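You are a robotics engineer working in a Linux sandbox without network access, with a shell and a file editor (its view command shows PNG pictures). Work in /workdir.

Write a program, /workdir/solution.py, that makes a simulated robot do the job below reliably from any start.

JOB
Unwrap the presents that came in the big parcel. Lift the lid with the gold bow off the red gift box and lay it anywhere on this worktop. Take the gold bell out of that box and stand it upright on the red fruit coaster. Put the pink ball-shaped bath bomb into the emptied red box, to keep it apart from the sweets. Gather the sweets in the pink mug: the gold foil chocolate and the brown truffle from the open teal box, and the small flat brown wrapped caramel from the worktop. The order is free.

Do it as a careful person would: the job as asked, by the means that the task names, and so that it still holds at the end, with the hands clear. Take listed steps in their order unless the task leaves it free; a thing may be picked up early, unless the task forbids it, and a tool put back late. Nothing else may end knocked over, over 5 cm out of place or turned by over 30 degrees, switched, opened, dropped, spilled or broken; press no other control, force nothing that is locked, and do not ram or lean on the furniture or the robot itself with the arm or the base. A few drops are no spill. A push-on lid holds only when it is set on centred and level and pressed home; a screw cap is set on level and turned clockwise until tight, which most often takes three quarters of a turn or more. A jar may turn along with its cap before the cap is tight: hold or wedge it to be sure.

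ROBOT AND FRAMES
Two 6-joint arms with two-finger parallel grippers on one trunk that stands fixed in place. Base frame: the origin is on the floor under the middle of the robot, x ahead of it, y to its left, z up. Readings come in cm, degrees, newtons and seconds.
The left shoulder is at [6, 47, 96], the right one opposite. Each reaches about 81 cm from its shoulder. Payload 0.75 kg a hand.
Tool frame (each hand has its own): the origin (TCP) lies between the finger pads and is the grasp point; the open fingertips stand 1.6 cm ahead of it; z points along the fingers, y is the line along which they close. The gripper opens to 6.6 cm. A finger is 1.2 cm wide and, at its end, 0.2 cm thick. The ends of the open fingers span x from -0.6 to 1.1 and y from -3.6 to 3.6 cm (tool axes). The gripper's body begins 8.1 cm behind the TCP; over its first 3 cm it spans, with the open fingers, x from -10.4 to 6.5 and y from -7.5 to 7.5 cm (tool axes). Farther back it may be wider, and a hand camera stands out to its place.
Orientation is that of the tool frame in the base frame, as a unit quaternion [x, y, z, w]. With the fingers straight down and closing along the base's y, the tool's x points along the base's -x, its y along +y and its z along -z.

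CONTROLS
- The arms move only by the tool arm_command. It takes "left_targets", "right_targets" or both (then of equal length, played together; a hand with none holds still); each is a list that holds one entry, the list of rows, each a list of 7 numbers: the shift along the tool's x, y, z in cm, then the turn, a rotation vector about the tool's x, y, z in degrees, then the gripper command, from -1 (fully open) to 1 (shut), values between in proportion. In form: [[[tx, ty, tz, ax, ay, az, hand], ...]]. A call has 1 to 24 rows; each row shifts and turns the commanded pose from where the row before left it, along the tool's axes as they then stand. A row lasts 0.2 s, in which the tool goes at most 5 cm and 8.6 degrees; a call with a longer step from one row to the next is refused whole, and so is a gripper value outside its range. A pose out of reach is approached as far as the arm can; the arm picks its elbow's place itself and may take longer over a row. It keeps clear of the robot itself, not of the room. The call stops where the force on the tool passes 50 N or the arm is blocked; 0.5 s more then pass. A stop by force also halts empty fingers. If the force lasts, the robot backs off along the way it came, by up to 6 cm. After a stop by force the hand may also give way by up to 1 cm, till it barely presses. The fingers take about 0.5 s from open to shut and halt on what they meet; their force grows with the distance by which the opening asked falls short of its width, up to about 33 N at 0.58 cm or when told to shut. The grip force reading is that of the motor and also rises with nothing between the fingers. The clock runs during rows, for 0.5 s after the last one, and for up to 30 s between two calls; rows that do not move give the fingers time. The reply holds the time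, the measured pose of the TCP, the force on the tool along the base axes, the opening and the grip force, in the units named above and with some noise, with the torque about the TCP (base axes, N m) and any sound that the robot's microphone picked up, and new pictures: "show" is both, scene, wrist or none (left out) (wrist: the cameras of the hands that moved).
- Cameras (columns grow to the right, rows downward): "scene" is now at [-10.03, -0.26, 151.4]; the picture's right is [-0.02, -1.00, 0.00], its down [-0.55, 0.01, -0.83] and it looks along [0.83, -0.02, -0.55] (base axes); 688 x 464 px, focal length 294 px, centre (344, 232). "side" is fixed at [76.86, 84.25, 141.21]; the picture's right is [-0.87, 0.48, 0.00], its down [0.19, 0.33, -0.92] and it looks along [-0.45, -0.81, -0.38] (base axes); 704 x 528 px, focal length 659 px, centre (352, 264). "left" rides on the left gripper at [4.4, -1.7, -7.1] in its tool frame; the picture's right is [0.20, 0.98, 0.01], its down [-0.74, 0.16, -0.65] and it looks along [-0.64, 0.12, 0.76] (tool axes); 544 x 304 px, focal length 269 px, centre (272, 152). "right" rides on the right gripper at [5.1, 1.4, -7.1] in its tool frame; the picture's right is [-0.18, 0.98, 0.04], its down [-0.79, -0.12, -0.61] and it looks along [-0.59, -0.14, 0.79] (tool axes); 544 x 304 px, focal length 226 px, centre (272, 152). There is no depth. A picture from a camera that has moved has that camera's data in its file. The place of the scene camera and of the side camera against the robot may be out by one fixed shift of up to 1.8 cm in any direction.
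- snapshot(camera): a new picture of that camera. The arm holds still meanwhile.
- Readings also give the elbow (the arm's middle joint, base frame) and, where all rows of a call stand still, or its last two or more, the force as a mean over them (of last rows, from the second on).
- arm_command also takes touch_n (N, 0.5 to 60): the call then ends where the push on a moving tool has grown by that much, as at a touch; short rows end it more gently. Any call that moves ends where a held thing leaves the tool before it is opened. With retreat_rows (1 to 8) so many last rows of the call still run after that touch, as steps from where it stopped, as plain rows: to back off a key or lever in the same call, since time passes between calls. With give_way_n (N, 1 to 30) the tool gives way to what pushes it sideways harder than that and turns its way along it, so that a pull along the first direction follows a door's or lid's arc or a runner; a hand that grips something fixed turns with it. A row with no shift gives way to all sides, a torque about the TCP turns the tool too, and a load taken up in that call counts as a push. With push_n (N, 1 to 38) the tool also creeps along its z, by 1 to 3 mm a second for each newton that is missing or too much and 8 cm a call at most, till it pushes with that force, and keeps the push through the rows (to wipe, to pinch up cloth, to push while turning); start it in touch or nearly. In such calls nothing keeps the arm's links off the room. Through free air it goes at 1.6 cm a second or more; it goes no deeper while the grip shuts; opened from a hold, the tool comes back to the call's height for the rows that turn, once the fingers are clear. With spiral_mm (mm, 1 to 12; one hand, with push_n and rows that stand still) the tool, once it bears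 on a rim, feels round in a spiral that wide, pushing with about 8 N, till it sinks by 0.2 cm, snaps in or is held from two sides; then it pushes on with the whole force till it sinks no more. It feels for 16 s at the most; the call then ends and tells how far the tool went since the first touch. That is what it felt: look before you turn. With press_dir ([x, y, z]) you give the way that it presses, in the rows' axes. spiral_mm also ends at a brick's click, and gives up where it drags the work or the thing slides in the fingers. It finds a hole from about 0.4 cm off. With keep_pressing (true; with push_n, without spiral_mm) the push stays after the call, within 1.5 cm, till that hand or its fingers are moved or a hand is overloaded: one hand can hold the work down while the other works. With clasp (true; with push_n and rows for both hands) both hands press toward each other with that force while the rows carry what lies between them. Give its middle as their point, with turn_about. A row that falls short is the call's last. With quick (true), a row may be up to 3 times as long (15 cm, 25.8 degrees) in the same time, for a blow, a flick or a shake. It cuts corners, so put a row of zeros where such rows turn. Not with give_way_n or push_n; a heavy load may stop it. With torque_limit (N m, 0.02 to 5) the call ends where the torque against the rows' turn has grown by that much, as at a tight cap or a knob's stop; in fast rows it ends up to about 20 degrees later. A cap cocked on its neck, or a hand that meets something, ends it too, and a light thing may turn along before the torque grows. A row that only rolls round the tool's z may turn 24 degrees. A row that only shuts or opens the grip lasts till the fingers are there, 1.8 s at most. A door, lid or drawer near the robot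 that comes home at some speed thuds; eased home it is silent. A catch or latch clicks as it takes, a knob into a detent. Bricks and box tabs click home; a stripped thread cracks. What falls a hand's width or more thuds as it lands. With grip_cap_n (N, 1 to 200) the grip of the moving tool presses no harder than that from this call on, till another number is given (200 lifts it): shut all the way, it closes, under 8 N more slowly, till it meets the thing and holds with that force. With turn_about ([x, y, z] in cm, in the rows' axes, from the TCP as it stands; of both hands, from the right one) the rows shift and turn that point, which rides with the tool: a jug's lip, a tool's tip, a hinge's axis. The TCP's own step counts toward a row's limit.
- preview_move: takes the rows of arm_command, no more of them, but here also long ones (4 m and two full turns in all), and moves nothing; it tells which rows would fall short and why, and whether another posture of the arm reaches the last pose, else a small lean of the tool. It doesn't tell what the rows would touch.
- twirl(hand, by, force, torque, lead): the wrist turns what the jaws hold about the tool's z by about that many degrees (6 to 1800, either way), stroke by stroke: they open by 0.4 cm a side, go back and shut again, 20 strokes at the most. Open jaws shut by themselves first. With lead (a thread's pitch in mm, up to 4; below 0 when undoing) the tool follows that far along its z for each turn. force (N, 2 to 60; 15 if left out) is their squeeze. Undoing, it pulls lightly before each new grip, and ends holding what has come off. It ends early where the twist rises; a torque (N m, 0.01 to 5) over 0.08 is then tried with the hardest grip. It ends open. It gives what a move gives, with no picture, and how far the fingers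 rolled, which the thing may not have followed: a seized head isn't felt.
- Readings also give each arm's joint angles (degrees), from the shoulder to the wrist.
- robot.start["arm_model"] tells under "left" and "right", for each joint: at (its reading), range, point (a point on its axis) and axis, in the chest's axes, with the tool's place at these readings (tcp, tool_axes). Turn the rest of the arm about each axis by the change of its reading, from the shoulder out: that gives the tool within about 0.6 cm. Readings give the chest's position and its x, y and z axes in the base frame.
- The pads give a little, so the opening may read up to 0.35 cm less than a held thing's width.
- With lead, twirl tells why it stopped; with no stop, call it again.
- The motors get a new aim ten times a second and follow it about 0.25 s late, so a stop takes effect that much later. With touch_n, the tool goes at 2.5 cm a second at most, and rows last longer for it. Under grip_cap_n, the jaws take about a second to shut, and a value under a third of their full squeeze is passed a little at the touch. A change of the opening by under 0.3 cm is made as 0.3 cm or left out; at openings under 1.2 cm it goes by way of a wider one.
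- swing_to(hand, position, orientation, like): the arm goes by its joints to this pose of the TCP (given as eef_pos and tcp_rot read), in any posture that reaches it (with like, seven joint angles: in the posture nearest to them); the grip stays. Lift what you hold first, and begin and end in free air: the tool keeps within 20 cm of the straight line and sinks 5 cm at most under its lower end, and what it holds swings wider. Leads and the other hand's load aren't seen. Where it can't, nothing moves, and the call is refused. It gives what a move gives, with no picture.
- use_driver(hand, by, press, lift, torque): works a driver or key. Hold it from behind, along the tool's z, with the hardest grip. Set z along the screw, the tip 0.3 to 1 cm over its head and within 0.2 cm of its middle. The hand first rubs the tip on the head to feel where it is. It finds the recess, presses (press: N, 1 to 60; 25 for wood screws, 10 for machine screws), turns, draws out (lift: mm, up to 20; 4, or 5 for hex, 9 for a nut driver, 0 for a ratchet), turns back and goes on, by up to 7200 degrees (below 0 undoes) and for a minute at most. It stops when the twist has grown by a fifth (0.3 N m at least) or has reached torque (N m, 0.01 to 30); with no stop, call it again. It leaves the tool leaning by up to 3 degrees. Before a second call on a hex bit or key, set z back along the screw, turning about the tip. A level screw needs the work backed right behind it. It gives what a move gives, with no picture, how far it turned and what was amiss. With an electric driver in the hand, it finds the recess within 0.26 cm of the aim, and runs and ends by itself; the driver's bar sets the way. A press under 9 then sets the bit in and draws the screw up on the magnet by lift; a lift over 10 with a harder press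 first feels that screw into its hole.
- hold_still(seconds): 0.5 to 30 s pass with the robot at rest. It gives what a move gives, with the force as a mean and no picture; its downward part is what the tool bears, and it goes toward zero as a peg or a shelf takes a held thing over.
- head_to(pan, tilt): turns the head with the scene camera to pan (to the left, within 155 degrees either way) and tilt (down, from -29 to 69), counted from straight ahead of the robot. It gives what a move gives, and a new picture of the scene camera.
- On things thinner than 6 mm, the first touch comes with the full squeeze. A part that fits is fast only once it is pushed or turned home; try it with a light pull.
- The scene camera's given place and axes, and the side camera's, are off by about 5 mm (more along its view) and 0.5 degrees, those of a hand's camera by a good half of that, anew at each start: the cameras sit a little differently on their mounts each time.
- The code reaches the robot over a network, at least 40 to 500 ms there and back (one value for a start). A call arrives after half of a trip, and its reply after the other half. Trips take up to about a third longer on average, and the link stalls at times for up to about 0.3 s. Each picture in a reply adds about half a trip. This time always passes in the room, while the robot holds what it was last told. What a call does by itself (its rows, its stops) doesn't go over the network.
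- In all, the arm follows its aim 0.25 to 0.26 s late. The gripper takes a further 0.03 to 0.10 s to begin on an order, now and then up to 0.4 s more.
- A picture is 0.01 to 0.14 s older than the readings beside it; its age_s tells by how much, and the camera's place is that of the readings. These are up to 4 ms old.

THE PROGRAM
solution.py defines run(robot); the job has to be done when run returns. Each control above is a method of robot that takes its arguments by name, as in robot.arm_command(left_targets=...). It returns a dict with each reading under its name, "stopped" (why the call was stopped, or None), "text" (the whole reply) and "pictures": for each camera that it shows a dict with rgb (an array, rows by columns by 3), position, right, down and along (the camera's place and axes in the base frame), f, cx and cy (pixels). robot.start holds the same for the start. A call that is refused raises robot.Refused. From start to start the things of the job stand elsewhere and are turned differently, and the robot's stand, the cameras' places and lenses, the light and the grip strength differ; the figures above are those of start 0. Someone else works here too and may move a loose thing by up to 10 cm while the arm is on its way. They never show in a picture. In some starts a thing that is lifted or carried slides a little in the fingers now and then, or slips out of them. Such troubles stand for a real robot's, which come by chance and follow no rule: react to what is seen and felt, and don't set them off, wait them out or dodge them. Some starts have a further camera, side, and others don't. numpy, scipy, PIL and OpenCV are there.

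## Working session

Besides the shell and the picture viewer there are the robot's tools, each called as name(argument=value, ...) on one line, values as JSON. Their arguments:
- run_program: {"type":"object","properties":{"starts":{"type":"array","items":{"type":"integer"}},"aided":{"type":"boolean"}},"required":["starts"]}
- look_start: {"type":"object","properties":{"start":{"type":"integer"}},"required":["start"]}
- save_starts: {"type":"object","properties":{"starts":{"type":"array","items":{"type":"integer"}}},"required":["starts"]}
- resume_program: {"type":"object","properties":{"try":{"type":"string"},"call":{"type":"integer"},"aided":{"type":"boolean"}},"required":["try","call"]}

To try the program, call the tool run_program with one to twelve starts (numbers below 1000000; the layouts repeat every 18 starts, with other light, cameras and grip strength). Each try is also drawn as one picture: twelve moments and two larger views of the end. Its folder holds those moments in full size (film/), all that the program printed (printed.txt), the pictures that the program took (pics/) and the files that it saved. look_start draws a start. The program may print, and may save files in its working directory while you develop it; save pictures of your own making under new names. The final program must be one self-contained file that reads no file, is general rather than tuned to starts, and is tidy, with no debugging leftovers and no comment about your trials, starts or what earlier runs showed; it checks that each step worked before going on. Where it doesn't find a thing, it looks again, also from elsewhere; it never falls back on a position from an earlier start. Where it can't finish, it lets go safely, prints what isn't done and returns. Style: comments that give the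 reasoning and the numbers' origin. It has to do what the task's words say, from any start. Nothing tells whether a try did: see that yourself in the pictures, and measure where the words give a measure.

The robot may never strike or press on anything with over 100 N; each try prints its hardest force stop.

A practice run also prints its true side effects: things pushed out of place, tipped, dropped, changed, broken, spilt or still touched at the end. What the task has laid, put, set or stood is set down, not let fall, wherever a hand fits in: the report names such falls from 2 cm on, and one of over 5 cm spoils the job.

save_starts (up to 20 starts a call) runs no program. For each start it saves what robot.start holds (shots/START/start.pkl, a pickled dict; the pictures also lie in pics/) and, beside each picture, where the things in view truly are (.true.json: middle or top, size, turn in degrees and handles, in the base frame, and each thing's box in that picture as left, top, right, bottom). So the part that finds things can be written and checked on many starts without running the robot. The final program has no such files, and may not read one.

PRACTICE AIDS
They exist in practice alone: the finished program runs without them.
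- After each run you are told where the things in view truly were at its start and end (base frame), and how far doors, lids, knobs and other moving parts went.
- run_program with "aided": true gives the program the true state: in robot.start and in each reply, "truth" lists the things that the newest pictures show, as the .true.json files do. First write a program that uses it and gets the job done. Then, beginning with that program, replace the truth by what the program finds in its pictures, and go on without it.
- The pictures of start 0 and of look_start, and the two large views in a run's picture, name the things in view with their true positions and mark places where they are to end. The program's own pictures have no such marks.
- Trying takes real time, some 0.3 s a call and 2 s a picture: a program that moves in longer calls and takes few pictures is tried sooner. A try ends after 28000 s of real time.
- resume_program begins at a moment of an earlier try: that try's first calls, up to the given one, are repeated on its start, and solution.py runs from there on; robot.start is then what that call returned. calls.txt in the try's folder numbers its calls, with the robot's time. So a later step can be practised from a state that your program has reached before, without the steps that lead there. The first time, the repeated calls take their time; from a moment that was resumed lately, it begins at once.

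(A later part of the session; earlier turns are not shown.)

```bash
cd /workdir && cat src/g_job.py dev/rec.py dev/build.sh
```

```text
# ------------------------------------------------------------------------------------------- job

class Errand:
    """Bringing one thing to its place."""

    def __init__(self, name, grips, force, widths, target, place):
        self.name, self.grips, self.target, self.place = name, grips, target, place
        self.force, self.widths = force, widths  # the squeeze, and the gaps that mean it is held


# Chocolate keeps a dent from 7 N on; the rest is hard.
ERRANDS = [Errand("truffle", sweet_grips, 4.0, (1.7, 3.3), "mug", into_mug),
           Errand("foil chocolate", sweet_grips, 4.0, (1.3, 2.7), "mug", into_mug),
           Errand("caramel", caramel_grips, 5.0, (1.2, 3.4), "mug", into_mug),
           Errand("lid", lid_grips, 18.0, (1.0, 2.4), None, None),
           Errand("bell", bell_grips, 18.0, (0.45, 1.6), "coaster", onto_coaster),
           Errand("bath bomb", bomb_grips, 12.0, (4.8, 6.7), "red box", into_red_box)]


class Job:
    def __init__(self, robot):
        self.robot, self.world = robot, World(robot)
        self.arms = list(self.world.arms.values())

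    # Moving

    def travel(self, arm, goal):
        """Go to a posture, lifting by the shoulder no higher than what lies between demands."""
        world, ends = self.world, np.array([arm.joints, goal])
        p = forward(arm.side, ends)[0]

        def rooms(q):
            return world.clearances(arm, q, arm.gap, arm.load).min(1)

        needed = np.minimum(rooms(ends) - 0.2, 2.5)
        for height in (0, 8, 12, 16, 20, 25, 30, 36):
            lifts = np.maximum(world.worktop + height - p[:, 2], 0) / length((p - SHOULDER[arm.side])[:, :2])
            raised = ends - np.degrees(lifts)[:, None] * np.eye(6)[1]
            between = np.linspace(*raised, 30)
            far = length(forward(arm.side, between)[0][:, None, :2] - p[:, :2]).min(1) > 5
            if (rooms(between) >= needed).all() and (not far.any() or rooms(between[far]).min() > 2):
                break
        arm.follow([*raised, goal], pace=2.5 if arm.load else 3.5, rest=2)

    def park(self, but=None):
        for arm in self.arms:
            home = inverse(arm.side, SHOULDER[arm.side] + [25, 0, 25], attitude(0, 5))
            if arm is not but and np.abs(arm.joints - home).max() > 8:
                self.travel(arm, home)

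    def go(self, arm, p, axes):
        self.park(but=arm)
        self.travel(arm, arm.posture(p, axes))

    # Looking

    def look(self, point, distance, arm=None, away_from=()):
        plans = [plan_look(self.world, arm, point, distance, away_from) for arm in ([arm] if arm else self.arms)]
        plan = min(plans, key=lambda plan: plan.cost + 0.05 * length(point - SHOULDER[plan.arm.side]))
        if plan.cost > Plan.WORST:
            raise Failed("no hand can be brought to look there")
        if plan.arm.opening < FULL_GAP:
            plan.arm.open_to(FULL_GAP)
        self.go(plan.arm, *plan.pose)
        return self.world.picture(plan.arm.side)

    def survey(self, names, turn_number):
        """Look over the whole worktop for these things, each time from somewhat other places."""
        world = self.world
        shift = np.array([(0, 0), (5, -9), (-4, 8)][turn_number % 3])
        self.park()
        reply = self.robot.head_to(pan=float(shift[1]), tilt=42)
        views = [View("scene", reply["pictures"]["scene"], world.belief, world.arms)]
        # Between the fingers a hand's camera takes in a patch some 25 cm wide.
        for spot in ((40, -60), (40, -36), (44, -14), (63, 6), (41, 8), (38, 30), (59, 28), (54, 48), (36, 52)):
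            views.append(self.look(np.r_[spot + shift, world.worktop], 34))
        for camera in {view.camera for view in views} - set(world.casts):
            own = [view for view in views if view.camera == camera]
            world.learn_cast(own)
            if camera != "scene":
                world.learn_mount(own)
        # The large things set the cameras right before the small ones are sought.
        for small in (False, True):
            wanted = [name for name in names if (name in ("coaster", "caramel")) == small]
            if [name for name in wanted if world.discover([world.enter(view) for view in views], name)]:
                for view in views:
                    world.update(view, wanted, within=4)
        if "gift" in names and "gift" in world.standing:
            world.orient(views, "gift", block((0,), (-6, -5, -4, 4, 5, 6), (LID_SEAT + LID_HEIGHT,)), "gold", (0, 90))
        if "mug" in names and "mug" in world.standing:
            world.orient(views, "mug", block((6.9,), (0,), (4.5, 5.5, 6.5)), "pink", range(0, 360, 10))
        world.remap()

    def find(self, name, arm=None):
        """Measure a thing from close by. If it is not there, look from elsewhere, then all over."""
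        world, sights = self.world, []
        for attempt in range(5):
            if name not in world.standing or attempt == 3:
                self.survey([name], attempt + 1)
            if name in world.standing:
                vessel = world.vessel_of(name)
                distance = 24 if KINDS[vessel or name].high[0] > 6 else 21
                view = self.look(world.middle(name), distance + 7 * (attempt % 3), arm, sights)
                sights.append((world.middle(name) - view.position) / length(world.middle(name) - view.position))
                if name in world.update(view, [name, vessel]):
                    world.remap()
                    return view
        raise Failed(f"the {name} was not found")

    def hover(self, plan, rise, back, watched):
        """Wait short of the plan's pose and look once more. False if what is watched has been moved."""
        world, arm = self.world, plan.arm
        p, axes = plan.pose
        self.go(arm, p + rise * UP - back * axes[:, 2], axes)
        arm.learn()
        if not watched:
            return True
        for name in {watched, plan.vessel} - {None}:
            world.belief.loosen(name, [0.15, 0.15, 0, 0, 0, 0])
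        view = world.picture(arm.side)
        seen = watched in world.update(view, [watched, plan.vessel])
        if not seen and arm.load:
            # The load may hide it from the hand; the head still tells whether it has been moved.
            world.update(world.picture("scene"), [watched])
        return (seen or arm.load) and length(plan.pose[0] - p) < 1.2

    # Handling

    def grip_state(self, source):
        """The state of the thing that a grip on source would hold."""
        return self.world.belief[source] + LID_SEAT * (source == "gift") * np.eye(6)[2]

    def destination(self, errand, arm, load, gap):
        """The plan for setting a load down: in its place, else on the worktop, on the way there."""
        world = self.world
        if errand.name == "lid":
            def liking(spots):
                # Near the box, but off the patch that both arms reach, where things are passed across.
                shared = np.exp(-(length(spots[:, :2] - [33, 0]) / 14) ** 2)
                return 0.12 * length(spots - world.at("gift")) + 5 * shared

            return onto_worktop(world, arm, load, gap, liking), True
        plan = errand.place(world, arm, load, gap)
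        if plan.cost < Plan.WORST:
            return plan, True
        shoulder = min(SHOULDER.values(), key=lambda shoulder: length(world.at(errand.target) - shoulder))
        return onto_worktop(world, arm, load, gap, lambda spots: 0.4 * np.maximum(length(spots - shoulder) - 48, 0)), False

    def choose_grip(self, errand, source):
        """The grip that is best for both picking up and setting down."""
        options = []
        for arm in self.arms:
            for grip in errand.grips(self.world, arm, source):
                if grip.cost < Plan.WORST:
                    load = Load(errand.name, self.grip_state(source), self.world.worktop, *grip.pose)
                    plan, final = self.destination(errand, arm, load, 0.9 * errand.widths[1])
                    if plan.cost < Plan.WORST:
                        options.append((grip.cost + plan.cost + 20 * (not final), grip))
        if not options:
            raise Failed(f"no hand can reach the {errand.name} and carry it on")
        return min(options, key=lambda option: option[0])[1]

    def pick_up(self, errand, source):
        world = self.world
        for _ in range(4):
            self.find(source)
            grip = self.choose_grip(errand, source)
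            arm = grip.arm
            if self.hover(grip, 0, 7.5, source):
                break
        else:
            raise Failed(f"the {errand.name} is not where it was seen")
        p, axes = grip.pose
        arm.open_to(grip.gap)
        if not arm.approach(p, axes, -axes[:, 2]):
            raise Failed(f"the fingers were held up short of the {errand.name}")
        arm.shut(errand.force)
        if not errand.widths[0] < arm.gap < errand.widths[1]:
            arm.open_to(grip.gap)
            raise Failed(f"the fingers missed the {errand.name}")
        p, axes = arm.pose
        state = self.grip_state(source)
        # Closing has pushed the thing to the middle between the fingers.
        state[:2] -= ((world.middle(source) - p) @ axes[:, 1] * axes[:, 1])[:2]
        arm.load, held = Load(errand.name, state, world.worktop, p, axes), arm.gap
        world.standing.discard(source)
        if source == "gift":
            world.put("red box", world.belief["gift"], 0.5)
        arm.line(p + UP * (KINDS[grip.vessel].high[2] + 1.5 if grip.vessel else 4.5), pace=1.0)
        if arm.gap < min(errand.widths[0], held - 0.3):
            raise Failed(f"the {errand.name} slipped out")
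        return arm

    def set_down(self, errand, arm):
        """Gives whether the thing was set in its final place."""
        world, load = self.world, arm.load
        for _ in range(3):
            plan, final = self.destination(errand, arm, load, arm.gap)
            if plan.cost > Plan.WORST:
                raise Failed(f"there is no place for the {errand.name} within reach")
            p, axes = plan.pose
            lowest = (p + load.points @ axes.T)[:, 2].min() - world.worktop
            rise = KINDS[plan.vessel].high[2] + 2 - lowest if plan.vessel else 3.5
            if self.hover(plan, rise, 4, errand.target if final else None):
                break
        p, axes = plan.pose
        arm.line(p + rise * UP, axes)
        arm.settle(0.2)
        if plan.vessel == "mug":
            arm.approach(p, axes, UP)
        elif arm.approach(p + 0.9 * UP, axes, UP):
            arm.touch_down(p, axes, 2.0)
        if arm.gap < errand.widths[0]:
            raise Failed(f"the {errand.name} slipped out")
        if arm.pose[0][2] > p[2] + 2.5:
            raise Failed(f"the {errand.name} was held up above its place")
        self.let_go(arm, plan.gap)
        arm.line(arm.pose[0] + UP * (rise if plan.vessel else 4), pace=1.0)
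        return final

    def let_go(self, arm, gap):
        """Open the fingers and note where the thing should now be."""
        world, load, (p, axes) = self.world, arm.load, arm.pose
        arm.load = None
        x, y, _ = p + axes @ (load.foot if load.name == "bell" else load.middle)
        state = np.r_[x, y, 0, bearing(axes @ load.axes[:, 0]), load.state[4:]]
        world.put(load.name, state, 1.0)
        if world.vessel_of(load.name):
            state[2] = MUG_FLOOR if world.vessel_of(load.name) == "mug" else BOX_FLOOR
        elif "coaster" in world.standing and world.distance("coaster", world.at(load.name)) < 0:
            state[2] = COASTER_HEIGHT
        world.put(load.name, state, 1.0)
        arm.open_to(gap)

    def recover(self, errand):
        """After a failure: put down what is still held, and lift the hands clear."""
        for arm in self.arms:
            if arm.load and arm.gap < errand.widths[0]:
                self.let_go(arm, 2.0)
            if arm.pose[0][2] < self.world.worktop + 14:
                arm.line(np.r_[arm.pose[0][:2], self.world.worktop + 15], pace=1.0)

    def carry_out(self, errand):
        world = self.world
        for _ in range(5):
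            try:
                arm = next((arm for arm in self.arms if arm.load), None)
                if arm is None:
                    if errand.target:
                        self.find(errand.target)
                    source = "gift" if errand.name == "lid" and "lid" not in world.belief.slots else errand.name
                    if source == "bell" and source not in world.belief.slots:
                        world.put("bell", world.belief["red box"] + BOX_FLOOR * np.eye(6)[2], 1.5)
                    arm = self.pick_up(errand, source)
                if self.set_down(errand, arm):
                    if errand.target != "mug":
                        self.find(errand.name)
                    return True
            except Failed as failure:
                print(f"{errand.name}: {failure}")
                self.recover(errand)
        return False

    def work(self):
        world = self.world
        self.survey(["gift", "teal box", "mug", "bath bomb", "coaster", "caramel"], 0)
        view = self.find("teal box")
        for name in ("truffle", "foil chocolate"):
            world.put(name, np.r_[world.belief["teal box"][:2], BOX_FLOOR, 0, 1, 1], 3.0)
            world.track(view, name, 6)
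        for errand in ERRANDS:
            if not self.carry_out(errand):
                print("not done:", errand.name)
        self.find("mug")
        self.park()


def run(robot):
    Job(robot).work()


# ---- development only: recorder
import pickle as _pk, time as _t, traceback as _tb, copy as _cp
np.set_printoptions(precision=2,suppress=True,linewidth=220)
_out=open('out.txt','w'); _vf=open('views.pkl','wb'); _D=dict(n=0,T={},calls=0,clock=0,F=0)
def dbg(*a): _out.write(f"{_D['calls']:3} "+' '.join(f'{x:.2f}' if isinstance(x,float) else str(x) for x in a)+'\n'); _out.flush()
_print=print
def print(*a): _print(*a); dbg('PRINT',*a)
_NAMES={'fruit coaster':'coaster','chocolate truffle':'truffle','wrapped caramel':'caramel','bell ornament':'bell','box lid':'lid','bath bomb':'bath bomb','foil chocolate':'foil chocolate'}
class _Robot:
    def __init__(s,r): s.r=r; s.start=r.start
    def __getattr__(s,n):
        def f(**k):
            r=getattr(s.r,n)(**k); _D['calls']+=1; _D['clock']=r.get('clock',_D['clock']); _D['last']=r
            if r.get('pictures'):
                _D['T']={}
                for t in r.get('truth') or []:
                    if 'size' not in t: continue
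                    nm=_NAMES.get(t['name']); c=np.array(t['centre'])
                    if t['name']=='gift box': nm='teal box' if t['size'][0]<11.5 else 'red box'
                    if t['name']=='mug' and t['size'][0]<11.9: nm='mug'; c=c-turn(UP,t['yaw'])@[1.9,0,0]
                    if nm: _D['T'][nm]=np.r_[c[:2],t['foot_top_z'][0],t['yaw'],t['tilt']]
            if r.get('stopped'): dbg('STOPPED',r['stopped'])
            for l in r['text'].split('\n'):
                if 'sound' in l or 'heard' in l: dbg('SOUND',l)
            return r
        return f
def _draw(W,v,seen,k=2):
    im=cv2.resize(v.rgb[...,::-1],None,fx=k,fy=k,interpolation=cv2.INTER_CUBIC)
    for n in W.standing:
        for p in W.parts(n):
            if v.depth(p).min()>1: cv2.polylines(im,[(((v.polygon(p)+.5)*k-.5)*16).astype(np.int32)],True,(0,255,0) if n in seen else (0,200,255),1,shift=4)
    cs,_=cv2.findContours((~v.clear).astype(np.uint8),cv2.RETR_LIST,cv2.CHAIN_APPROX_SIMPLE); cv2.drawContours(im,[c*k for c in cs],-1,(255,0,0),1)
    return im if v.camera=='scene' else im[::-1,::-1]
def _wrap(cls,name):
    def deco(f):
        o=getattr(cls,name); setattr(cls,name,lambda *a,**k: f(o,*a,**k))
    return deco
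def _save(W,v,tag):
    _pk.dump(dict(n=_D['n'],tag=tag,view={k:getattr(v,k) for k in('camera','f','rgb','shape','centre','given')},postures={s:(q,g,l and l.__dict__) for s,(q,g,l) in v.postures.items()},belief=W.belief.__dict__,standing=W.standing,casts=W.casts,T=v.T,lens={s:a.lens for s,a in W.arms.items()},heights=W.clutter.heights.astype(np.uint8),free=W.clutter.free),_vf); _vf.flush()
@_wrap(View,'__init__')
def _(o,v,*a): o(v,*a); v.T=dict(_D['T'])
@_wrap(World,'measure')
def _(o,W,v,n,*a):
    r=o(W,v,n,*a); _D.setdefault('chi',{}).setdefault(n,[]).append(int(min(r[0],999)) if r else '-'); return r
@_wrap(World,'update')
def _(o,W,v,sought=(),**k):
    _D['n']+=1; _save(W,v,list(sought)); _D['chi']={}; seen=o(W,v,sought,**k)
    e=' '.join(f"{n[:4]}{W.at(n)-v.T[n.replace('gift','red box')][:3]}" for n in sought if n in seen and n.replace('gift','red box') in v.T and len(sought)<3)
    if 'within' not in k: dbg(f"view{_D['n']}",v.camera[0],[n for n in sought if n],' '.join((n[:4].upper() if n in seen else n[:4])+','.join(map(str,c)) for n,c in _D['chi'].items()),e)
    cv2.imwrite(f"v{_D['n']:02}.jpg",_draw(W,v,seen),[1,80]); return seen
@_wrap(World,'discover')
def _(o,W,vs,n,*a):
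    r=o(W,vs,n,*a); dbg('discover',n,r and W.belief[n][:4]); return r
@_wrap(Job,'hover')
def _(o,J,pl,*a):
    q=inverse(pl.arm.side,*pl.pose); W=J.world
    rm=W.clearances(pl.arm,q[None],pl.gap,pl.load,pl.ignore,pl.vessel)[:,0]; nm=['clutter','top']+list(W.standing-{pl.ignore})
    dbg('PLAN',pl.family.__qualname__.split('.')[0],pl.arm.side,pl.choice,'cost',pl.cost,'p',pl.pose[0],'q',q.round(),' '.join(f'{n}:{x:.1f}' for n,x in zip(nm,rm) if x<2.5)); p0=pl.pose[0]
    r=o(J,pl,*a); dbg('  hover',bool(r),pl.pose[0]-p0); return r
_L=[]
@_wrap(Arm,'line')
def _(o,a,*x,**k): o(a,*x,**k); _L.append('('+','.join(str(int(round(10*m))) for m in a.miss())+')')
def _peek(a,tag):
    if PEEK:
        W=_D['W']; v=W.enter(W.picture(a.side)); _D['n']+=1; _save(W,v,tag); cv2.imwrite(f"v{_D['n']:02}.jpg",_draw(W,v,()),[1,80]); dbg(f"view{_D['n']}",tag)
for _n in('approach','touch_down'):
    @_wrap(Arm,_n)
    def _(o,a,p,*x,_n=_n,**k):
        _L.clear(); r=o(a,p,*x,**k); dbg(' ',_n,r,''.join(_L),'off',a.pose[0]-p); return r
@_wrap(Arm,'shut')
def _(o,a,*x): r=o(a,*x); dbg('  shut',a.gap,_D['last'].get(a.side+'_grasp_force')); _peek(a,'shut'); return r
@_wrap(Job,'let_go')
def _(o,J,a,*x): g=a.gap; _peek(a,'letgo'); o(J,a,*x); dbg('  let go',g,a.gap)
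@_wrap(World,'__init__')
def _(o,W,*a): o(W,*a); _D['W']=W
_run=run
def run(robot):
    t=_t.process_time()
    try: _run(_Robot(robot))
    except Exception: print(_tb.format_exc()[-900:])
    dbg('END clock',_D['clock'],'cpu',_t.process_time()-t,_D['W'].belief['left'],_D['W'].belief['right'])
#!/bin/bash
# build.sh [peek|log|final]
cd /workdir; cat src/*.py > solution.py
if [ "$1" != final ]; then if [ "$1" = peek ]; then echo "PEEK=1" >> solution.py; else echo "PEEK=0" >> solution.py; fi; cat dev/rec.py >> solution.py; fi
[ -n "$2" ] && cat $2 >> solution.py
python -c "compile(open('solution.py').read(),'s','exec')"
```

```bash
cd /workdir && cat src/c_vision.py
```

```text
# ------------------------------------------------------------------------------ estimation, vision

class Belief:
    """A Gaussian over named groups of unknowns."""

    def __init__(self):
        self.mean, self.cov, self.slots = np.zeros(0), np.zeros((0, 0)), {}

    def __getitem__(self, name):
        return self.mean[self.slots[name]]

    def set(self, name, mean, spread):
        """Add a group, or start it afresh."""
        if name not in self.slots:
            self.slots[name] = len(self.mean) + np.arange(len(mean))
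            self.mean, self.cov = np.pad(self.mean, (0, len(mean))), np.pad(self.cov, (0, len(mean)))
        at = self.slots[name]
        self.mean[at] = mean
        self.cov[at, :] = self.cov[:, at] = 0
        self.loosen(name, spread)

    def loosen(self, name, spread):
        at = self.slots[name]
        self.cov[at, at] += np.square(spread)

    def spread(self, name):
        return np.sqrt(np.diag(self.cov)[self.slots[name]])

    def pick(self, name):
        return np.eye(len(self.mean))[self.slots[name]]

    def condition(self, h, change, cov):
        """Take in that the quantities h @ mean have changed by so much and now have this covariance."""
        prior = h @ self.cov @ h.T
        gain = np.linalg.solve(prior, h @ self.cov).T
        self.mean = self.mean + gain @ change
        self.cov = self.cov - gain @ (prior - cov) @ gain.T
        self.cov = (self.cov + self.cov.T) / 2


def robust_fit(residuals, u, prior_info, noise, cutoff):
    """Gauss-Newton from u, with a prior about zero and Cauchy weights. Gives u and its covariance."""
    for _ in range(4):
        r = residuals(u)
        jacobian = np.stack([(residuals(u + 1e-3 * step) - r) / 1e-3 for step in np.eye(len(u))], 1)
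        weights = 1 / (1 + (r / cutoff) ** 2) / noise ** 2
        cov = np.linalg.inv(prior_info + jacobian.T @ (jacobian * weights[:, None]))
        u = u - cov @ (prior_info @ u + jacobian.T @ (weights * r))
    return u, cov


def sample(image, uv):
    """The image at the pixels uv (any leading shape); 0 outside it."""
    flat = uv.reshape(-1, 2).astype(np.float32)
    rows = np.pad(flat, ((0, 256 - len(flat) % 256), (0, 0))).reshape(-1, 256, 2)
    values = cv2.remap(image.astype(np.float32, copy=False), rows, None, cv2.INTER_LINEAR)
    return values.reshape(-1, *image.shape[2:])[:len(flat)].reshape(uv.shape[:-1] + image.shape[2:])


def blurred(image, sigma):
    return cv2.GaussianBlur(image.astype(np.float32), (0, 0), sigma)


def disc(radius):
    return cv2.getStructuringElement(cv2.MORPH_ELLIPSE, (2 * int(radius) + 1,) * 2)


def grown(mask, radius):
    return cv2.dilate(mask.astype(np.uint8), disc(radius)) > 0


def closed(mask, radius):
    return cv2.morphologyEx(mask.astype(np.uint8), cv2.MORPH_CLOSE, disc(radius)) > 0


def plugged(mask, area):
    """The mask without its holes of up to that many pixels."""
    holes = ndimage.label(~mask)[0]
    return mask | (np.bincount(holes.ravel()) < area)[holes]


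def filled(shape, polygons, origin=(0, 0)):
    mask = np.zeros(shape, np.uint8)
    for polygon in polygons:
        cv2.fillConvexPoly(mask, np.round((polygon - origin) * 4).astype(np.int32), 1, shift=2)
    return mask > 0


def hull(uv):
    return cv2.convexHull(uv.astype(np.float32), returnPoints=False)[:, 0]


def outline_points(parts, project):
    """Points of the parts that lie on their common outline, their pixels and the outward normals."""
    pixels = [project(part) for part in parts]
    rings = [hull(uv) for uv in pixels]
    points, normals = [], []
    for k, (part, uv, ring) in enumerate(zip(parts, pixels, rings)):
        after = np.roll(ring, -1)
        sides = uv[after] - uv[ring]
        marks = np.r_[0, np.cumsum(length(sides))]
        at = np.interp(np.arange(0.5, 96) / 96 * marks[-1], marks, np.arange(len(marks)))
        i, t = at.astype(int), (at % 1)[:, None]
        normal = sides[i, ::-1] * [1, -1] / length(sides[i])[:, None]
        normal *= np.sign(np.sum(normal * (uv[ring[i]] - uv.mean(0)), 1))[:, None]
        point = part[ring[i]] * (1 - t) + part[after[i]] * t
        others = [pixels[j][rings[j]].astype(np.float32) for j in range(len(parts)) if j != k]
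        outer = [all(cv2.pointPolygonTest(other, tuple(map(float, p)), False) < 0 for other in others)
                 for p in project(point)]
        points.append(point[outer])
        normals.append(normal[outer])
    points = np.vstack(points)
    return points, project(points), np.vstack(normals)


class View:
    """One picture, with what is needed to tell where its camera truly was."""

    def __init__(self, camera, picture, belief, arms):
        self.camera, self.belief, self.f = camera, belief, picture["f"]
        self.rgb = np.ascontiguousarray(picture["rgb"])
        self.shape = self.rgb.shape[:2]
        self.centre = np.array([picture["cx"], picture["cy"]]) - 0.5
        u, _, vt = np.linalg.svd(np.stack([picture["right"], picture["down"], picture["along"]], 1))
        self.given = np.array(picture["position"], float), u @ vt
        self.postures = {side: (arm.motors, arm.gap, arm.load) for side, arm in arms.items()}
        if camera in arms:
            arm = arms[camera]
            self.given = arm.read_axes.T @ (self.given[0] - arm.read_p), arm.read_axes.T @ self.given[1]
        self.smooth = blurred(self.rgb, 0.8)
        self.wobble, self.masks = np.zeros(6), {}
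        self.refresh()

    def mount(self, calibration):
        """The camera's place and axes on what carries it."""
        return self.given[0] + calibration[-6:-3], self.given[1] @ rotation(calibration[-3:])

    def pose_for(self, calibration):
        position, axes = self.mount(calibration)
        if self.camera in self.postures:
            q = self.postures[self.camera][0]
            p, tool, _ = forward(self.camera, q + joint_error(self.camera, q, calibration))
            position, axes = p + tool @ position, tool @ axes
        return position + self.wobble[:3], rotation(self.wobble[3:]) @ axes

    def refresh(self):
        self.position, self.axes = self.pose_for(self.belief[self.camera])

    def pose_jacobian(self):
        """How the camera's shift and turn depend on all the unknowns."""
        calibration = self.belief[self.camera]
        poses = [self.pose_for(calibration + 0.01 * step) for step in np.eye(len(calibration))]
        shifts = np.array([p - self.position for p, _ in poses])
        turns = rotation_vector(np.array([axes @ self.axes.T for _, axes in poses]))
        return np.hstack([shifts, turns]).T / 0.01 @ self.belief.pick(self.camera) + self.belief.pick("wobble")

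    def depth(self, points):
        return (points - self.position) @ self.axes[:, 2]

    def project(self, points, pose=None):
        position, axes = pose or (self.position, self.axes)
        d = (points - position) @ axes
        return np.clip(d[..., :2] / np.maximum(d[..., 2:], 0.2) * self.f + self.centre, -2e4, 2e4)

    def on_level(self, uv, z):
        """Where the rays of these pixels meet the height z."""
        rays = (uv - self.centre) / self.f @ self.axes[:, :2].T + self.axes[:, 2]
        return self.position + rays * ((z - self.position[2]) / np.minimum(rays[..., 2:], -1e-3))

    def polygon(self, points):
        """The outline of a convex part, cut off just before the lens."""
        d = self.depth(points) - 0.4
        if d.min() < 0:
            a, b = grid(np.flatnonzero(d > 0), np.flatnonzero(d < 0))
            cuts = points[a] + (points[b] - points[a]) * (d[a] / (d[a] - d[b]))[:, None]
            points = np.vstack([points[d > 0], cuts])
        uv = self.project(points)
        return uv[hull(uv)]

    def cover(self, parts):
        return filled(self.shape, [self.polygon(part) for part in parts if self.depth(part).max() > 0.5])

    def robot_cover(self):
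        """The pixels that the robot's own arms and their loads hide."""
        parts = []
        for side, (q, gap, load) in self.postures.items():
            p, tool, elbow = forward(side, q + joint_error(side, q, self.belief[side]))
            parts += [p + part @ tool.T for part in hand_parts(gap) + (load.parts if load else [])]
            if side != self.camera:
                joint = square(7.0, -3.5, 3.5)
                parts += [np.vstack([joint + elbow, joint + end]) for end in (SHOULDER[side], p - HAND * tool[:, 2])]
        return grown(self.cover(parts), 4)

    def balance(self, cast):
        """Colours as log ratios to the worktop's, which takes out the light and the camera's cast."""
        logs = np.log(self.smooth + 3) - cast
        self.redness, self.blueness = logs[..., 0] - logs[..., 1], logs[..., 2] - logs[..., 1]
        self.light = logs.mean(2)

    def mask(self, colour):
        if colour not in self.masks:
            self.masks[colour] = self.classify(colour)
        return self.masks[colour]

    def classify(self, colour):
        """The bounds lie midway between the clusters that these goods form in such log ratios."""
        a, b = self.redness, self.blueness
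        if colour == "red":
            return closed((a > 0.45) & (b < 0.62 * a), 1)
        if colour == "gold":
            return (b < -0.22) & (a < 0.35) & (self.light > 0.2)
        if colour == "red with gold":
            return closed(self.mask("red") | self.mask("gold") & closed(self.mask("red"), 14), 2)
        if colour == "green or blue":
            return (a < -0.05) & (np.hypot(a, b) > 0.2)
        if colour == "teal":
            return plugged((a < -0.28) & (b > -0.35) & (b < 0.5), 6000)
        if colour == "foil":
            # It mirrors the teal box as green, but never shows blue.
            behind = np.median(b[self.mask("teal")]) if self.mask("teal").any() else 0.1
            return grown(plugged(closed(blurred(b, 1) < min(-0.15, behind - 0.24), 3), 600), 1)
        if colour in ("cocoa", "cocoa on teal"):
            least = 0.1 if colour == "cocoa" else -0.27
            return grown(plugged(blurred(a, 1.5) > least, 600), 2)
        if colour == "pink":
            return (a > 0.1) & (a < 0.75) & (b > 0.1 + 0.25 * a)
        if colour == "rosy":
            return a + b > 0.1
        if colour == "pale":
            return (self.light > 0.65) & (b > 0.05) & (a < 0.45)
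        if colour == "colourful":
            return closed(np.hypot(a, b) > 0.33, 2)
        if colour == "wood":
            return (a > 0.05) & (a < 0.65) & (b < -0.12)
        if colour == "brownish":
            return a - b > 0.15
        if colour == "dull":
            return (np.hypot(a, b) < 0.65) & (self.light < 0.75)
        if colour == "bare":
            return self.bare()
        return self.mottled()

    def bare(self):
        """Even patches that are largely of the worktop's colour, which takes in its shadows and glare."""
        light = blurred(self.light, 1)
        tint = np.hypot(blurred(self.redness, 2), blurred(self.blueness, 2))
        edges = np.hypot(*np.gradient(light)) > 0.07
        patches = ndimage.label(~grown(self.mask("mottled") | edges, 1) & self.clear & (tint < 0.4))[0].ravel()
        sizes = np.bincount(patches)
        typical = np.bincount(patches, ((tint < 0.17) & (np.abs(light + 0.1) < 0.55)).ravel())
        good = (typical > 0.25 * sizes) & (sizes > 150)
        return closed((good[patches] & (patches > 0)).reshape(self.shape), 2)

    def mottled(self):
        """Where light and tint vary within 4 cm far more than on the worktop, as on crumpled foil."""
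        scale = np.clip(self.f / (self.position[2] - self.belief["worktop"][0]), 4, 22)
        values = np.dstack([60 * self.light, 150 * self.redness, 150 * self.blueness])
        values = np.clip(128 + values, 0, 255).astype(np.uint8)
        level = cv2.medianBlur(values, 2 * int(1.9 * scale) + 1)
        # The camera's own grain counts for more in the dark.
        grain = cv2.absdiff(values, level) * np.exp(0.5 * np.clip((level[..., :1] - 128.0) / 60, -2, 0.7))
        plain = self.clear & (np.hypot(self.redness, self.blueness) < 0.2) & (np.abs(self.light) < 0.7)
        grain /= 0.5 + (np.median(blurred(grain, 0.2 * scale)[plain], 0) if plain.sum() > 500 else 2.5)
        busy = np.minimum(grain[..., 0], 3) + np.minimum(length(grain[..., 1:]) / 1.5, 3)
        busy = plugged(closed(blurred(busy, 0.2 * scale) > 3.3, 0.4 * scale), 6 * scale ** 2)
        return ~grown(~busy, 0.2 * scale + 0.5) | (np.hypot(self.redness, self.blueness) > 0.5)

    def mask_edges(self, mask, uv, normals, reach):
        """How far along each normal the mask ends; nan where it does not."""
        t = np.arange(-reach - 1.5, reach + 1.6, 0.5)
        inside = sample(mask, uv[:, None] + t[:, None] * normals[:, None]) > 0.5
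        ends = inside[:, 3:-3] & ~inside[:, 4:-2] & inside[:, :-6] & ~inside[:, 6:]
        t = t[3:-3] + 0.25
        return np.where(ends.any(1), t[np.where(ends, np.abs(t), np.inf).argmin(1)], np.nan)

    def contrast_edges(self, uv, normals):
        """How far along each normal the colour changes fastest, close by; nan where it is even."""
        t = np.arange(-3.5, 3.6, 0.25)
        colours = sample(self.smooth, uv[:, None] + t[:, None] * normals[:, None])
        change, t = length(colours[:, 4:] - colours[:, :-4]), t[2:-2]
        crest = np.maximum(change - 0.8 * change.max(1, keepdims=True), 0) + 1e-9
        clear = (change.max(1) > 3) & (np.abs(t[change.argmax(1)]) < 2.6)
        return np.where(clear, crest @ t / crest.sum(1), np.nan)


class Sighting:
    """How well a thing in a given state explains the pixels of its colour in a view."""

    def __init__(self, view, kind, state, worktop, evidence):
        self.state, self.score, self.fill, self.seen = state, -1.0, 0.0, 0.0
        parts = [placed(part, state, worktop) for part in kind.parts]
        if min(view.depth(part).min() for part in parts) < 2:
            return
        polygons = [view.polygon(part) for part in parts]
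        corners = np.vstack(polygons)
        area = cv2.contourArea(corners[hull(corners)].astype(np.float32))
        rim = int(np.clip(0.1 * np.sqrt(area), 2, 8))
        x0, y0 = np.clip(corners.min(0) - rim - 1, 0, view.shape[::-1]).astype(int)
        x1, y1 = np.clip(corners.max(0) + rim + 2, 0, view.shape[::-1]).astype(int)
        if x1 <= x0 or y1 <= y0:
            return
        mask, known = (pixels[y0:y1, x0:x1] for pixels in evidence)
        body = filled(mask.shape, polygons, (x0, y0))
        around = (cv2.dilate(body.astype(np.uint8), np.ones((2 * rim + 1,) * 2, np.uint8)) > 0) & ~body
        self.seen = min(np.count_nonzero(body & known) / area, 1)
        if kind.hollow is not None:
            mouth = view.polygon(placed(kind.hollow, state, worktop))
            body &= ~filled(mask.shape, [mouth], (x0, y0))
            area = max(area - cv2.contourArea(mouth.astype(np.float32)), 0.1 * area)
        shown, hits = np.count_nonzero(body & known), np.count_nonzero(body & known & mask)
        self.fill, spill = hits / max(shown, 1), np.count_nonzero(around & known & mask)
        self.score = (1.6 * hits - 0.6 * shown - (0.18 if kind.ragged else 0.27) * np.sqrt(area) / rim * spill) / area
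        for part, colour, least in kind.marks:
            spot = filled(mask.shape, [view.polygon(placed(part, state, worktop))], (x0, y0)) & known
            share = np.count_nonzero(spot & view.mask(colour)[y0:y1, x0:x1]) / max(spot.sum(), 1)
            self.score -= 0.8 * max(1 - share / least, 0) * self.seen * spot.any()
```

```bash
cd /workdir && cat src/d_world.py
```

```text
# ----------------------------------------------------------------------------------------- world

# The part of the room that the arms can reach, as a grid of 1 cm.
CELLS = np.stack(np.meshgrid(np.arange(10.0, 90.0), np.arange(-100.0, 100.0), indexing="ij"), -1)
REACHABLE = np.any([length(CELLS - shoulder[:2]) < 81 for shoulder in SHOULDER.values()], 0)
TALLEST = 25  # kitchen clutter is no taller than a litre carton


def cell_values(table, places):
    """A table over CELLS, read at these places."""
    return sample(table, (places[..., :2] - CELLS[0, 0])[..., ::-1])


class Clutter:
    """All that is not part of the job: space is taken unless views see bare worktop through it."""

    def __init__(self):
        self.voxels = block(CELLS[:, 0, 0], CELLS[0, :, 1], np.arange(TALLEST)).reshape(*CELLS.shape[:2], -1, 3)
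        self.votes = np.zeros(self.voxels.shape[:3] + (2,), np.float32)
        self.free = np.zeros(CELLS.shape[:2], bool)
        self.set_heights(np.full(CELLS.shape[:2], TALLEST) * (CELLS[..., 0] > 25))

    def vote(self, view, known, worktop):
        bare = view.mask("bare")
        self.votes += sample(np.dstack([known & bare, known & ~bare]), view.project(self.voxels + worktop * UP))

    def rebuild(self, explained):
        """Turn the votes into heights, leaving out the cells that the job's own things explain."""
        bare, taken = np.moveaxis(self.votes, 3, 0)
        ground = ndimage.median_filter(bare[..., 0] > 0.4 * taken[..., 0], 3)
        on_worktop = CELLS[..., 0] > self.front_edge(ground)
        self.free = ground & on_worktop
        heights = np.cumprod(bare <= 0.4 * taken, 2).sum(2) * (taken[..., 0] > 0.5) * on_worktop * ~explained
        self.set_heights(ndimage.grey_opening(heights, 3))

    @staticmethod
    def front_edge(ground):
        """For each y, the x of the line with most bare cells behind it and fewest before it."""
        xs, slopes = grid(np.arange(15, 36, 0.5), np.linspace(-0.2, 0.2, 41))
        ys = CELLS[0, :, 1]
        lines = np.stack(np.broadcast_arrays(xs[:, None] + slopes[:, None] * ys, ys), -1)
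        step = sum(np.sign(d) * cell_values(ground, lines + [d, 0]).sum(1) for d in (-2, -1, 1, 2))
        return lines[step.argmax(), :, 0]

    def set_heights(self, heights):
        self.heights = heights
        solid = np.arange(TALLEST + 8) < heights[..., None]
        self.field = ndimage.distance_transform_edt(~solid) - ndimage.distance_transform_edt(solid) - 0.5

    def distance(self, points, worktop):
        index = np.rint(points - [*CELLS[0, 0], worktop]).astype(int)
        return self.field[tuple(np.moveaxis(np.clip(index, 0, np.array(self.field.shape) - 1), -1, 0))]


class World:
    """What is known about the worktop, and the looking that keeps it true."""

    def __init__(self, robot):
        self.robot, self.belief = robot, Belief()
        # Spreads: joint offsets and sag that give the stated 2 to 6 degrees; the stated mounts.
        for side in SHOULDER:
            self.belief.set(side, np.zeros(16), [1.2, 1.2, 1.2, 3, 2.5, 3, 0.7, 0.7, 1, 1] + [0.35] * 6)
        self.belief.set("scene", np.zeros(6), [1.0] * 3 + [0.5] * 3)
        self.belief.set("wobble", np.zeros(6), np.ones(6))
        # A kitchen worktop is some 90 cm high; the pictures tell the rest.
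        self.belief.set("worktop", [91.0], [2.0])
        self.arms = {side: Arm(robot, side, self.belief) for side in SHOULDER}
        self.standing = set()  # the things whose places are known
        self.casts, self.clutter = {}, Clutter()

    @property
    def worktop(self):
        return self.belief["worktop"][0]

    def at(self, name, point=(0, 0, 0)):
        return placed(np.asarray(point, float), self.belief[name], self.worktop)

    def middle(self, name):
        return self.at(name, KINDS[name].middle)

    def parts(self, name):
        return [self.at(name, part) for part in KINDS[name].parts + KINDS[name].extras]

    def put(self, name, state, spread):
        """Note that a thing now stands about there, to within spread cm."""
        kind = KINDS[name]
        self.belief.set(name, state, [spread, spread, 0.05, 20 if kind.period else 0.01] + [kind.size_spread] * 2)
        self.standing.add(name)

    def picture(self, camera):
        return View(camera, self.robot.snapshot(camera=camera)["pictures"][camera], self.belief, self.arms)

    def learn_cast(self, views):
        """The worktop's colour in one camera: most of the darker pixels at its level show it."""
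        logs = []
        for view in views:
            uv = view.project(np.c_[CELLS[18:60, 40:160].reshape(-1, 2), np.full(42 * 120, self.worktop)])
            logs.append(np.log(sample(view.smooth, uv)[sample(~view.robot_cover(), uv) > 0.99] + 3))
        logs = np.vstack(logs)
        logs = logs[np.hypot(logs[:, 0] - logs[:, 1], logs[:, 2] - logs[:, 1]) < 0.75]
        light = logs.mean(1)
        logs = logs[light < np.percentile(light, 20) + 0.7]
        self.casts[views[0].camera] = np.median(logs - logs.mean(1, keepdims=True), 0) + np.median(logs.mean(1))

    def learn_mount(self, views):
        """Where a hand's camera sits, from the fingertips, which stay sharp in a mean of its views."""
        view, side = views[0], views[0].camera
        image = blurred(np.mean([v.rgb.max(2) for v in views], 0), 1)
        tips = [finger_slice(0, view.postures[side][1], sign) for sign in (-1, 1)]
        h = self.belief.pick(side)[-6:]
        info, u = np.linalg.inv(h @ self.belief.cov @ h.T), np.zeros(6)

        def project(points, change):
            return view.project(points, view.mount(self.belief[side][-6:] + change))

        for reach in (25, 18, 10, 6, 3):
            points, uv, normals = outline_points(tips, lambda p: project(p, u))
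            near_tip = points[:, 2] > -0.6
            points, uv, normals = points[near_tip], uv[near_tip], normals[near_tip]
            t = np.arange(-reach - 1, reach + 1.1, 0.25)
            shades = np.log(sample(image, uv[:, None] + t[:, None] * normals[:, None]) + 10)
            edges = uv + t[4:-4][(shades[:, 8:] - shades[:, :-8]).argmax(1), None] * normals
            u, cov = robust_fit(lambda c: np.sum((project(points, c) - edges) * normals, 1), u, info,
                                2.5, reach / 4)
        self.belief.condition(h, u, cov)

    def enter(self, view):
        """Make a view ready for fitting. Play in the joints gives each one a small error of its own."""
        self.belief.set("wobble", np.zeros(6), [0.02] * 6 if view.camera == "scene" else [0.1] * 3 + [0.25] * 3)
        view.wobble = np.zeros(6)
        view.refresh()
        view.balance(self.casts[view.camera])
        view.clear = ~view.robot_cover()
        return view

    def vessel_of(self, name):
        """The vessel within whose walls the thing lies, or None."""
        for vessel in self.standing if name in self.standing else ():
            kind = KINDS[vessel]
            offset = (self.at(name) - self.at(vessel)) @ turn(UP, self.belief[vessel][3])
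            if kind.wall and KINDS[name].high[1] < 3.5 and np.abs(offset[:2]).max() < kind.high[0]:
                return vessel
        return None

    def evidence(self, view, name):
        """The pixels of a thing's colour, and those that can tell at all: not taken by something else."""
        known, vessel = view.clear, self.vessel_of(name)
        for other in self.standing - {name}:
            parts = self.parts(other)
            if other == vessel:
                rim = parts[0][parts[0][:, 2] > parts[0][:, 2].max() - 0.01]
                known = known & view.cover([rim + 0.08 * (rim.mean(0) - rim)])
            elif self.vessel_of(other) == name or (name, other) == ("bell", "coaster"):
                continue
            elif (name not in self.standing or KINDS[name].colour not in ("teal", "pink", "pale")
                  or length((self.at(other) - view.position)[:2]) < length((self.at(name) - view.position)[:2])):
                known = known & ~grown(view.cover(parts), 3)
        return view.mask("cocoa on teal" if (name, vessel) == ("truffle", "teal box") else KINDS[name].colour), known

    def climb(self, view, name, state, evidence, step):
        """Shift and turn the thing, in ever smaller steps, to where it best covers its colour."""
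        kind = KINDS[name]
        best = Sighting(view, kind, state, self.worktop, evidence)
        moves = np.eye(6)[[0, 1, 3] if kind.period else [0, 1]] * [1, 1, 1, 9, 1, 1]
        while step > 0.1 and best.seen > 0.1:
            tries = [Sighting(view, kind, best.state + sign * step * move, self.worktop, evidence)
                     for move in moves for sign in (-1, 1)]
            better = max(tries, key=lambda s: s.score)
            if better.score > best.score + 1e-3:
                best = better
            else:
                step /= 2
        return best

    def search(self, view, name, state, within):
        """Sightings within that distance of the state's place, the best first."""
        kind, evidence = KINDS[name], self.evidence(view, name)
        corners = square(2 * np.sqrt(kind.high[0] * kind.high[1]), kind.low[2], kind.high[2])
        places = np.dstack([CELLS, np.full(CELLS.shape[:2], self.worktop + state[2])])[:, :, None] + corners
        uv = view.project(places)
        centre, half = (uv.max(2) + uv.min(2)) / 2, (uv.max(2) - uv.min(2)) / 2 + 1
        sums = cv2.integral((evidence[0] & evidence[1]).astype(np.uint8))

        def count(scale):
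            (x0, y0), (x1, y1) = (np.moveaxis(np.clip(centre + s * half, 0, view.shape[::-1]).astype(int), 2, 0)
                                  for s in (-scale, scale))
            return (sums[y1, x1] - sums[y0, x1] - sums[y1, x0] + sums[y0, x0]) / (4 * half.prod(2))

        # A first guess from boxes: full of the colour inside, free of it around.
        guess = count(0.6) / 0.36 - (count(1.3) - count(0.95))
        guess[(view.depth(places).min(2) < 3) | (length(CELLS - state[:2]) > within) | ~REACHABLE] = 0
        peaks = np.argwhere((guess == ndimage.maximum_filter(guess, 3 if kind.high[0] < 2 else 5)) & (guess > 0.2))
        found = []
        for ij in sorted(map(tuple, peaks), key=lambda ij: -guess[ij])[:10 if kind.ragged else 5]:
            turned = [Sighting(view, kind, np.r_[CELLS[ij], state[2], state[3] + yaw, state[4:]], self.worktop,
                               evidence) for yaw in np.arange(-kind.period / 2, kind.period / 2 + 1, 22.5)]
            found.append(self.climb(view, name, max(turned, key=lambda s: s.score).state, evidence,
                                    max(kind.high[0] / 3, 0.5)))
        return sorted(found, key=lambda s: -s.score)

    def measure(self, view, name, state, evidence):
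        """Fit the thing's outline to the view, together with the camera's pose.

        Gives how surprising the result is (a chi square) and the update, or None without enough edge.
        """
        kind, belief, worktop = KINDS[name], self.belief, self.worktop
        believed, (mask, known) = belief[name], evidence
        h = np.vstack([view.pose_jacobian(), belief.pick(name)])
        h[8] += belief.pick("worktop")[0]
        # The last unknown is by how many pixels blur lets the outline look too large.
        info = np.diag(np.r_[np.zeros(12), 1 / (3.0 if kind.ragged else 0.4) ** 2])
        info[:12, :12] = np.linalg.inv(h @ belief.cov @ h.T)
        u = np.r_[np.zeros(6), state - believed, 0]
        pixels_per_cm = view.f / view.depth(placed(kind.middle, state, worktop))

        def project(points, u):
            pose = view.position + u[:3], rotation(u[3:6]) @ view.axes
            return view.project(placed(points, believed + u[6:12], worktop), pose)

        for reach in (3 + 0.5 * pixels_per_cm, 2 + 0.2 * pixels_per_cm, 0, 0):
            points, uv, normals = outline_points(kind.parts, lambda p: project(p, u))
            if reach or kind.ragged:
                offsets = view.mask_edges(mask, uv, normals, reach or 2 + 0.4 * pixels_per_cm)
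            else:
                offsets = view.contrast_edges(uv, normals)
            edges = uv + np.nan_to_num(offsets)[:, None] * normals
            good = ~np.isnan(offsets) & (sample(known, edges + 3 * normals) > 0.99) & (sample(known, edges) > 0.99)
            if good.sum() < 16:
                return None
            points, edges, normals = points[good], edges[good], normals[good]
            # Errors run alike along an edge: a whole outline counts as 8 readings of 0.4 px and 0.5 mm.
            noise = np.hypot(0.4, (0.25 if kind.ragged else 0.05) * pixels_per_cm) * np.sqrt(len(uv) / 8)
            u, cov = robust_fit(lambda u: np.sum((project(points, u) - edges) * normals, 1) + u[12], u, info,
                                noise, max(3 if kind.ragged else 0.8, reach / 3))
        misses = np.abs(np.sum((project(points, u) - edges) * normals, 1) + u[12])
        fitting = np.median(misses) < 1 + (0.3 if kind.ragged else 0.06) * pixels_per_cm
        return u @ info @ u if fitting else np.inf, (h, u[:12], cov[:12, :12])

    def track(self, view, name, within=0.0):
        """Update a thing from a view, searching up to that far if it has moved. True if it was seen."""
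        evidence = self.evidence(view, name)
        sighting = self.climb(view, name, self.belief[name], evidence, max(KINDS[name].high[0] / 4, 0.4))
        if within and sighting.score < 0.5:
            others = [s for s in self.search(view, name, self.belief[name], within) if s.score > 0.45]
            sighting = max([sighting] + others, key=lambda s: s.score)
        # A glimpse of a part may refine a known place, but not settle an unknown one.
        if sighting.fill < 0.6 or sighting.score < (0.25 if self.belief.spread(name)[0] < 1.2 else 0.45):
            return False
        fit = self.measure(view, name, sighting.state, evidence)
        if fit and fit[0] > 30 and sighting.score > 0.45:
            # Far beyond the errors: it has been moved.
            self.put(name, sighting.state, 5.0)
            fit = self.measure(view, name, sighting.state, evidence)
        if not fit or fit[0] > 30:
            return False
        self.belief.condition(*fit[1])
        view.wobble = self.belief["wobble"]
        view.refresh()
        return True

    def update(self, view, sought=(), within=14.0):
        """Track all things in a view, vessels before their contents. Gives the names of those seen."""
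        self.enter(view)
        seen = set()
        for name in [name for name in KINDS if name in self.standing]:
            if KINDS[name].high[1] * view.f < 7.5 * view.depth(self.middle(name)) and name != "bell":
                continue  # too few pixels across to be measured
            contents, before = [n for n in self.standing if self.vessel_of(n) == name], self.belief[name]
            if self.track(view, name, within * (name in sought)):
                seen.add(name)
            moved = self.belief[name] - before
            for inside in contents if length(moved[:2]) > 1.5 else ():
                self.put(inside, self.belief[inside] + moved * [1, 1, 0, 0, 0, 0], 2.0)
        things = view.cover([part for name in self.standing for part in self.parts(name)])
        self.clutter.vote(view, view.clear & ~grown(things, 4), self.worktop)
        return seen

    def discover(self, views, name, near=(0, 0), within=np.inf):
        """Find a thing on the worktop, at the place on which most views agree. True if there is one."""
        self.standing.discard(name)
        found = [s for view in views for s in self.search(view, name, np.r_[near[:2], 0, 0, 1, 1.0], within)[:2]]
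        found = sorted((s for s in found if s.score > 0.35), key=lambda s: -s.score)
        places = [s for i, s in enumerate(found) if all(length(s.state[:2] - t.state[:2]) > 3 for t in found[:i])]
        votes = np.zeros(len(places))
        for view in views:
            evidence = self.evidence(view, name)
            for i, place in enumerate(places):
                s = self.climb(view, name, place.state, evidence, 1.0)
                votes[i] += (max(s.score, 0) if length(s.state[:2] - place.state[:2]) < 5 else 0) - 0.3 * s.seen
        if places and votes.max() > 0.25:
            self.put(name, places[votes.argmax()].state, 10.0)
        return name in self.standing

    def orient(self, views, name, points, colour, turns):
        """Turn a thing of symmetric outline so that these points of it fall on that colour."""
        votes = np.zeros(len(turns))
        for view in views:
            known = view.clear & ~(view.cover(self.parts(name)[:1]) & (colour == KINDS[name].colour))
            uv = view.project(self.at(name, points @ turn(UP, -np.asarray(turns))))
            votes += sample(known * (view.mask(colour) - 0.4), uv).sum(1)
        self.belief.mean[self.belief.slots[name][3]] += turns[votes.argmax()]

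    def distance(self, name, points, hollow=False):
        """From the points to a thing, taken as solid down to the worktop, or to its walls alone."""
        kind, state = KINDS[name], self.belief[name]
        local, distances = (points - self.at(name)) @ turn(UP, state[3]), []
        for part in kind.parts + kind.extras:
            low, high = part.min(0) * state[[4, 4, 5]], part.max(0) * state[[4, 4, 5]]
            if kind.period or part is MUG_HANDLE:
                beside = np.maximum(*(np.maximum(low[i] - local[..., i], local[..., i] - high[i]) for i in (0, 1)))
            else:
                beside = np.hypot(local[..., 0], local[..., 1]) - high[0]
            if hollow and part is kind.parts[0]:
                # Thickened outward, so that an edge cannot cross the wall between two of its points.
                beside = np.maximum(-beside - kind.wall, beside - 0.7)
            above = local[..., 2] - high[2]
            distances.append(np.where((beside > 0) & (above > 0), np.hypot(beside, above), np.maximum(beside, above)))
        return np.min(distances, 0)

    def footprints(self, margin, ignore=None):
        cells = np.dstack([CELLS, np.full(CELLS.shape[:2], self.worktop)])
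        return np.any([self.distance(name, cells) < margin for name in self.standing - {ignore}], 0)

    def remap(self):
        self.clutter.rebuild(self.footprints(1.5))

    def free_radius(self, ignore=None):
        """For each cell, how far around it the worktop is known to be bare."""
        return ndimage.distance_transform_edt(self.clutter.free & ~self.footprints(1.0, ignore)) - 0.5

    def clearances(self, arm, q, gap, load=None, ignore=None, vessel=None):
        """For each posture, the room between the arm and each obstacle: clutter, worktop, things."""
        p, tool, elbow = forward(arm.side, q)
        spheres = hand_spheres(gap, arm.lens)
        if load:
            spheres = np.vstack([spheres, np.pad(load.points, ((0, 0), (0, 1)))])
        wrist = p - HAND * tool[..., 2]
        links = np.stack([wrist + t * (elbow - wrist) for t in np.linspace(0, 1, 6)], 1)
        points = np.concatenate([p[:, None] + spheres[:, :3] @ np.swapaxes(tool, 1, 2), links], 1)
        radii = np.r_[spheres[:, 3], np.full(6, 4.0)]
        rooms = [(self.clutter.distance(points, self.worktop) - radii).min(1),
                 (points[..., 2] - radii)[:, radii > 0].min(1) - self.worktop]
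        for name in self.standing - {ignore}:
            near = length(points - self.middle(name)) < length(KINDS[name].high) + 5 + radii
            distances = np.full(near.shape, 9.0)
            distances[near] = self.distance(name, points[near], name == vessel)
            rooms.append((distances - radii).min(1))
        return np.array(rooms)
```

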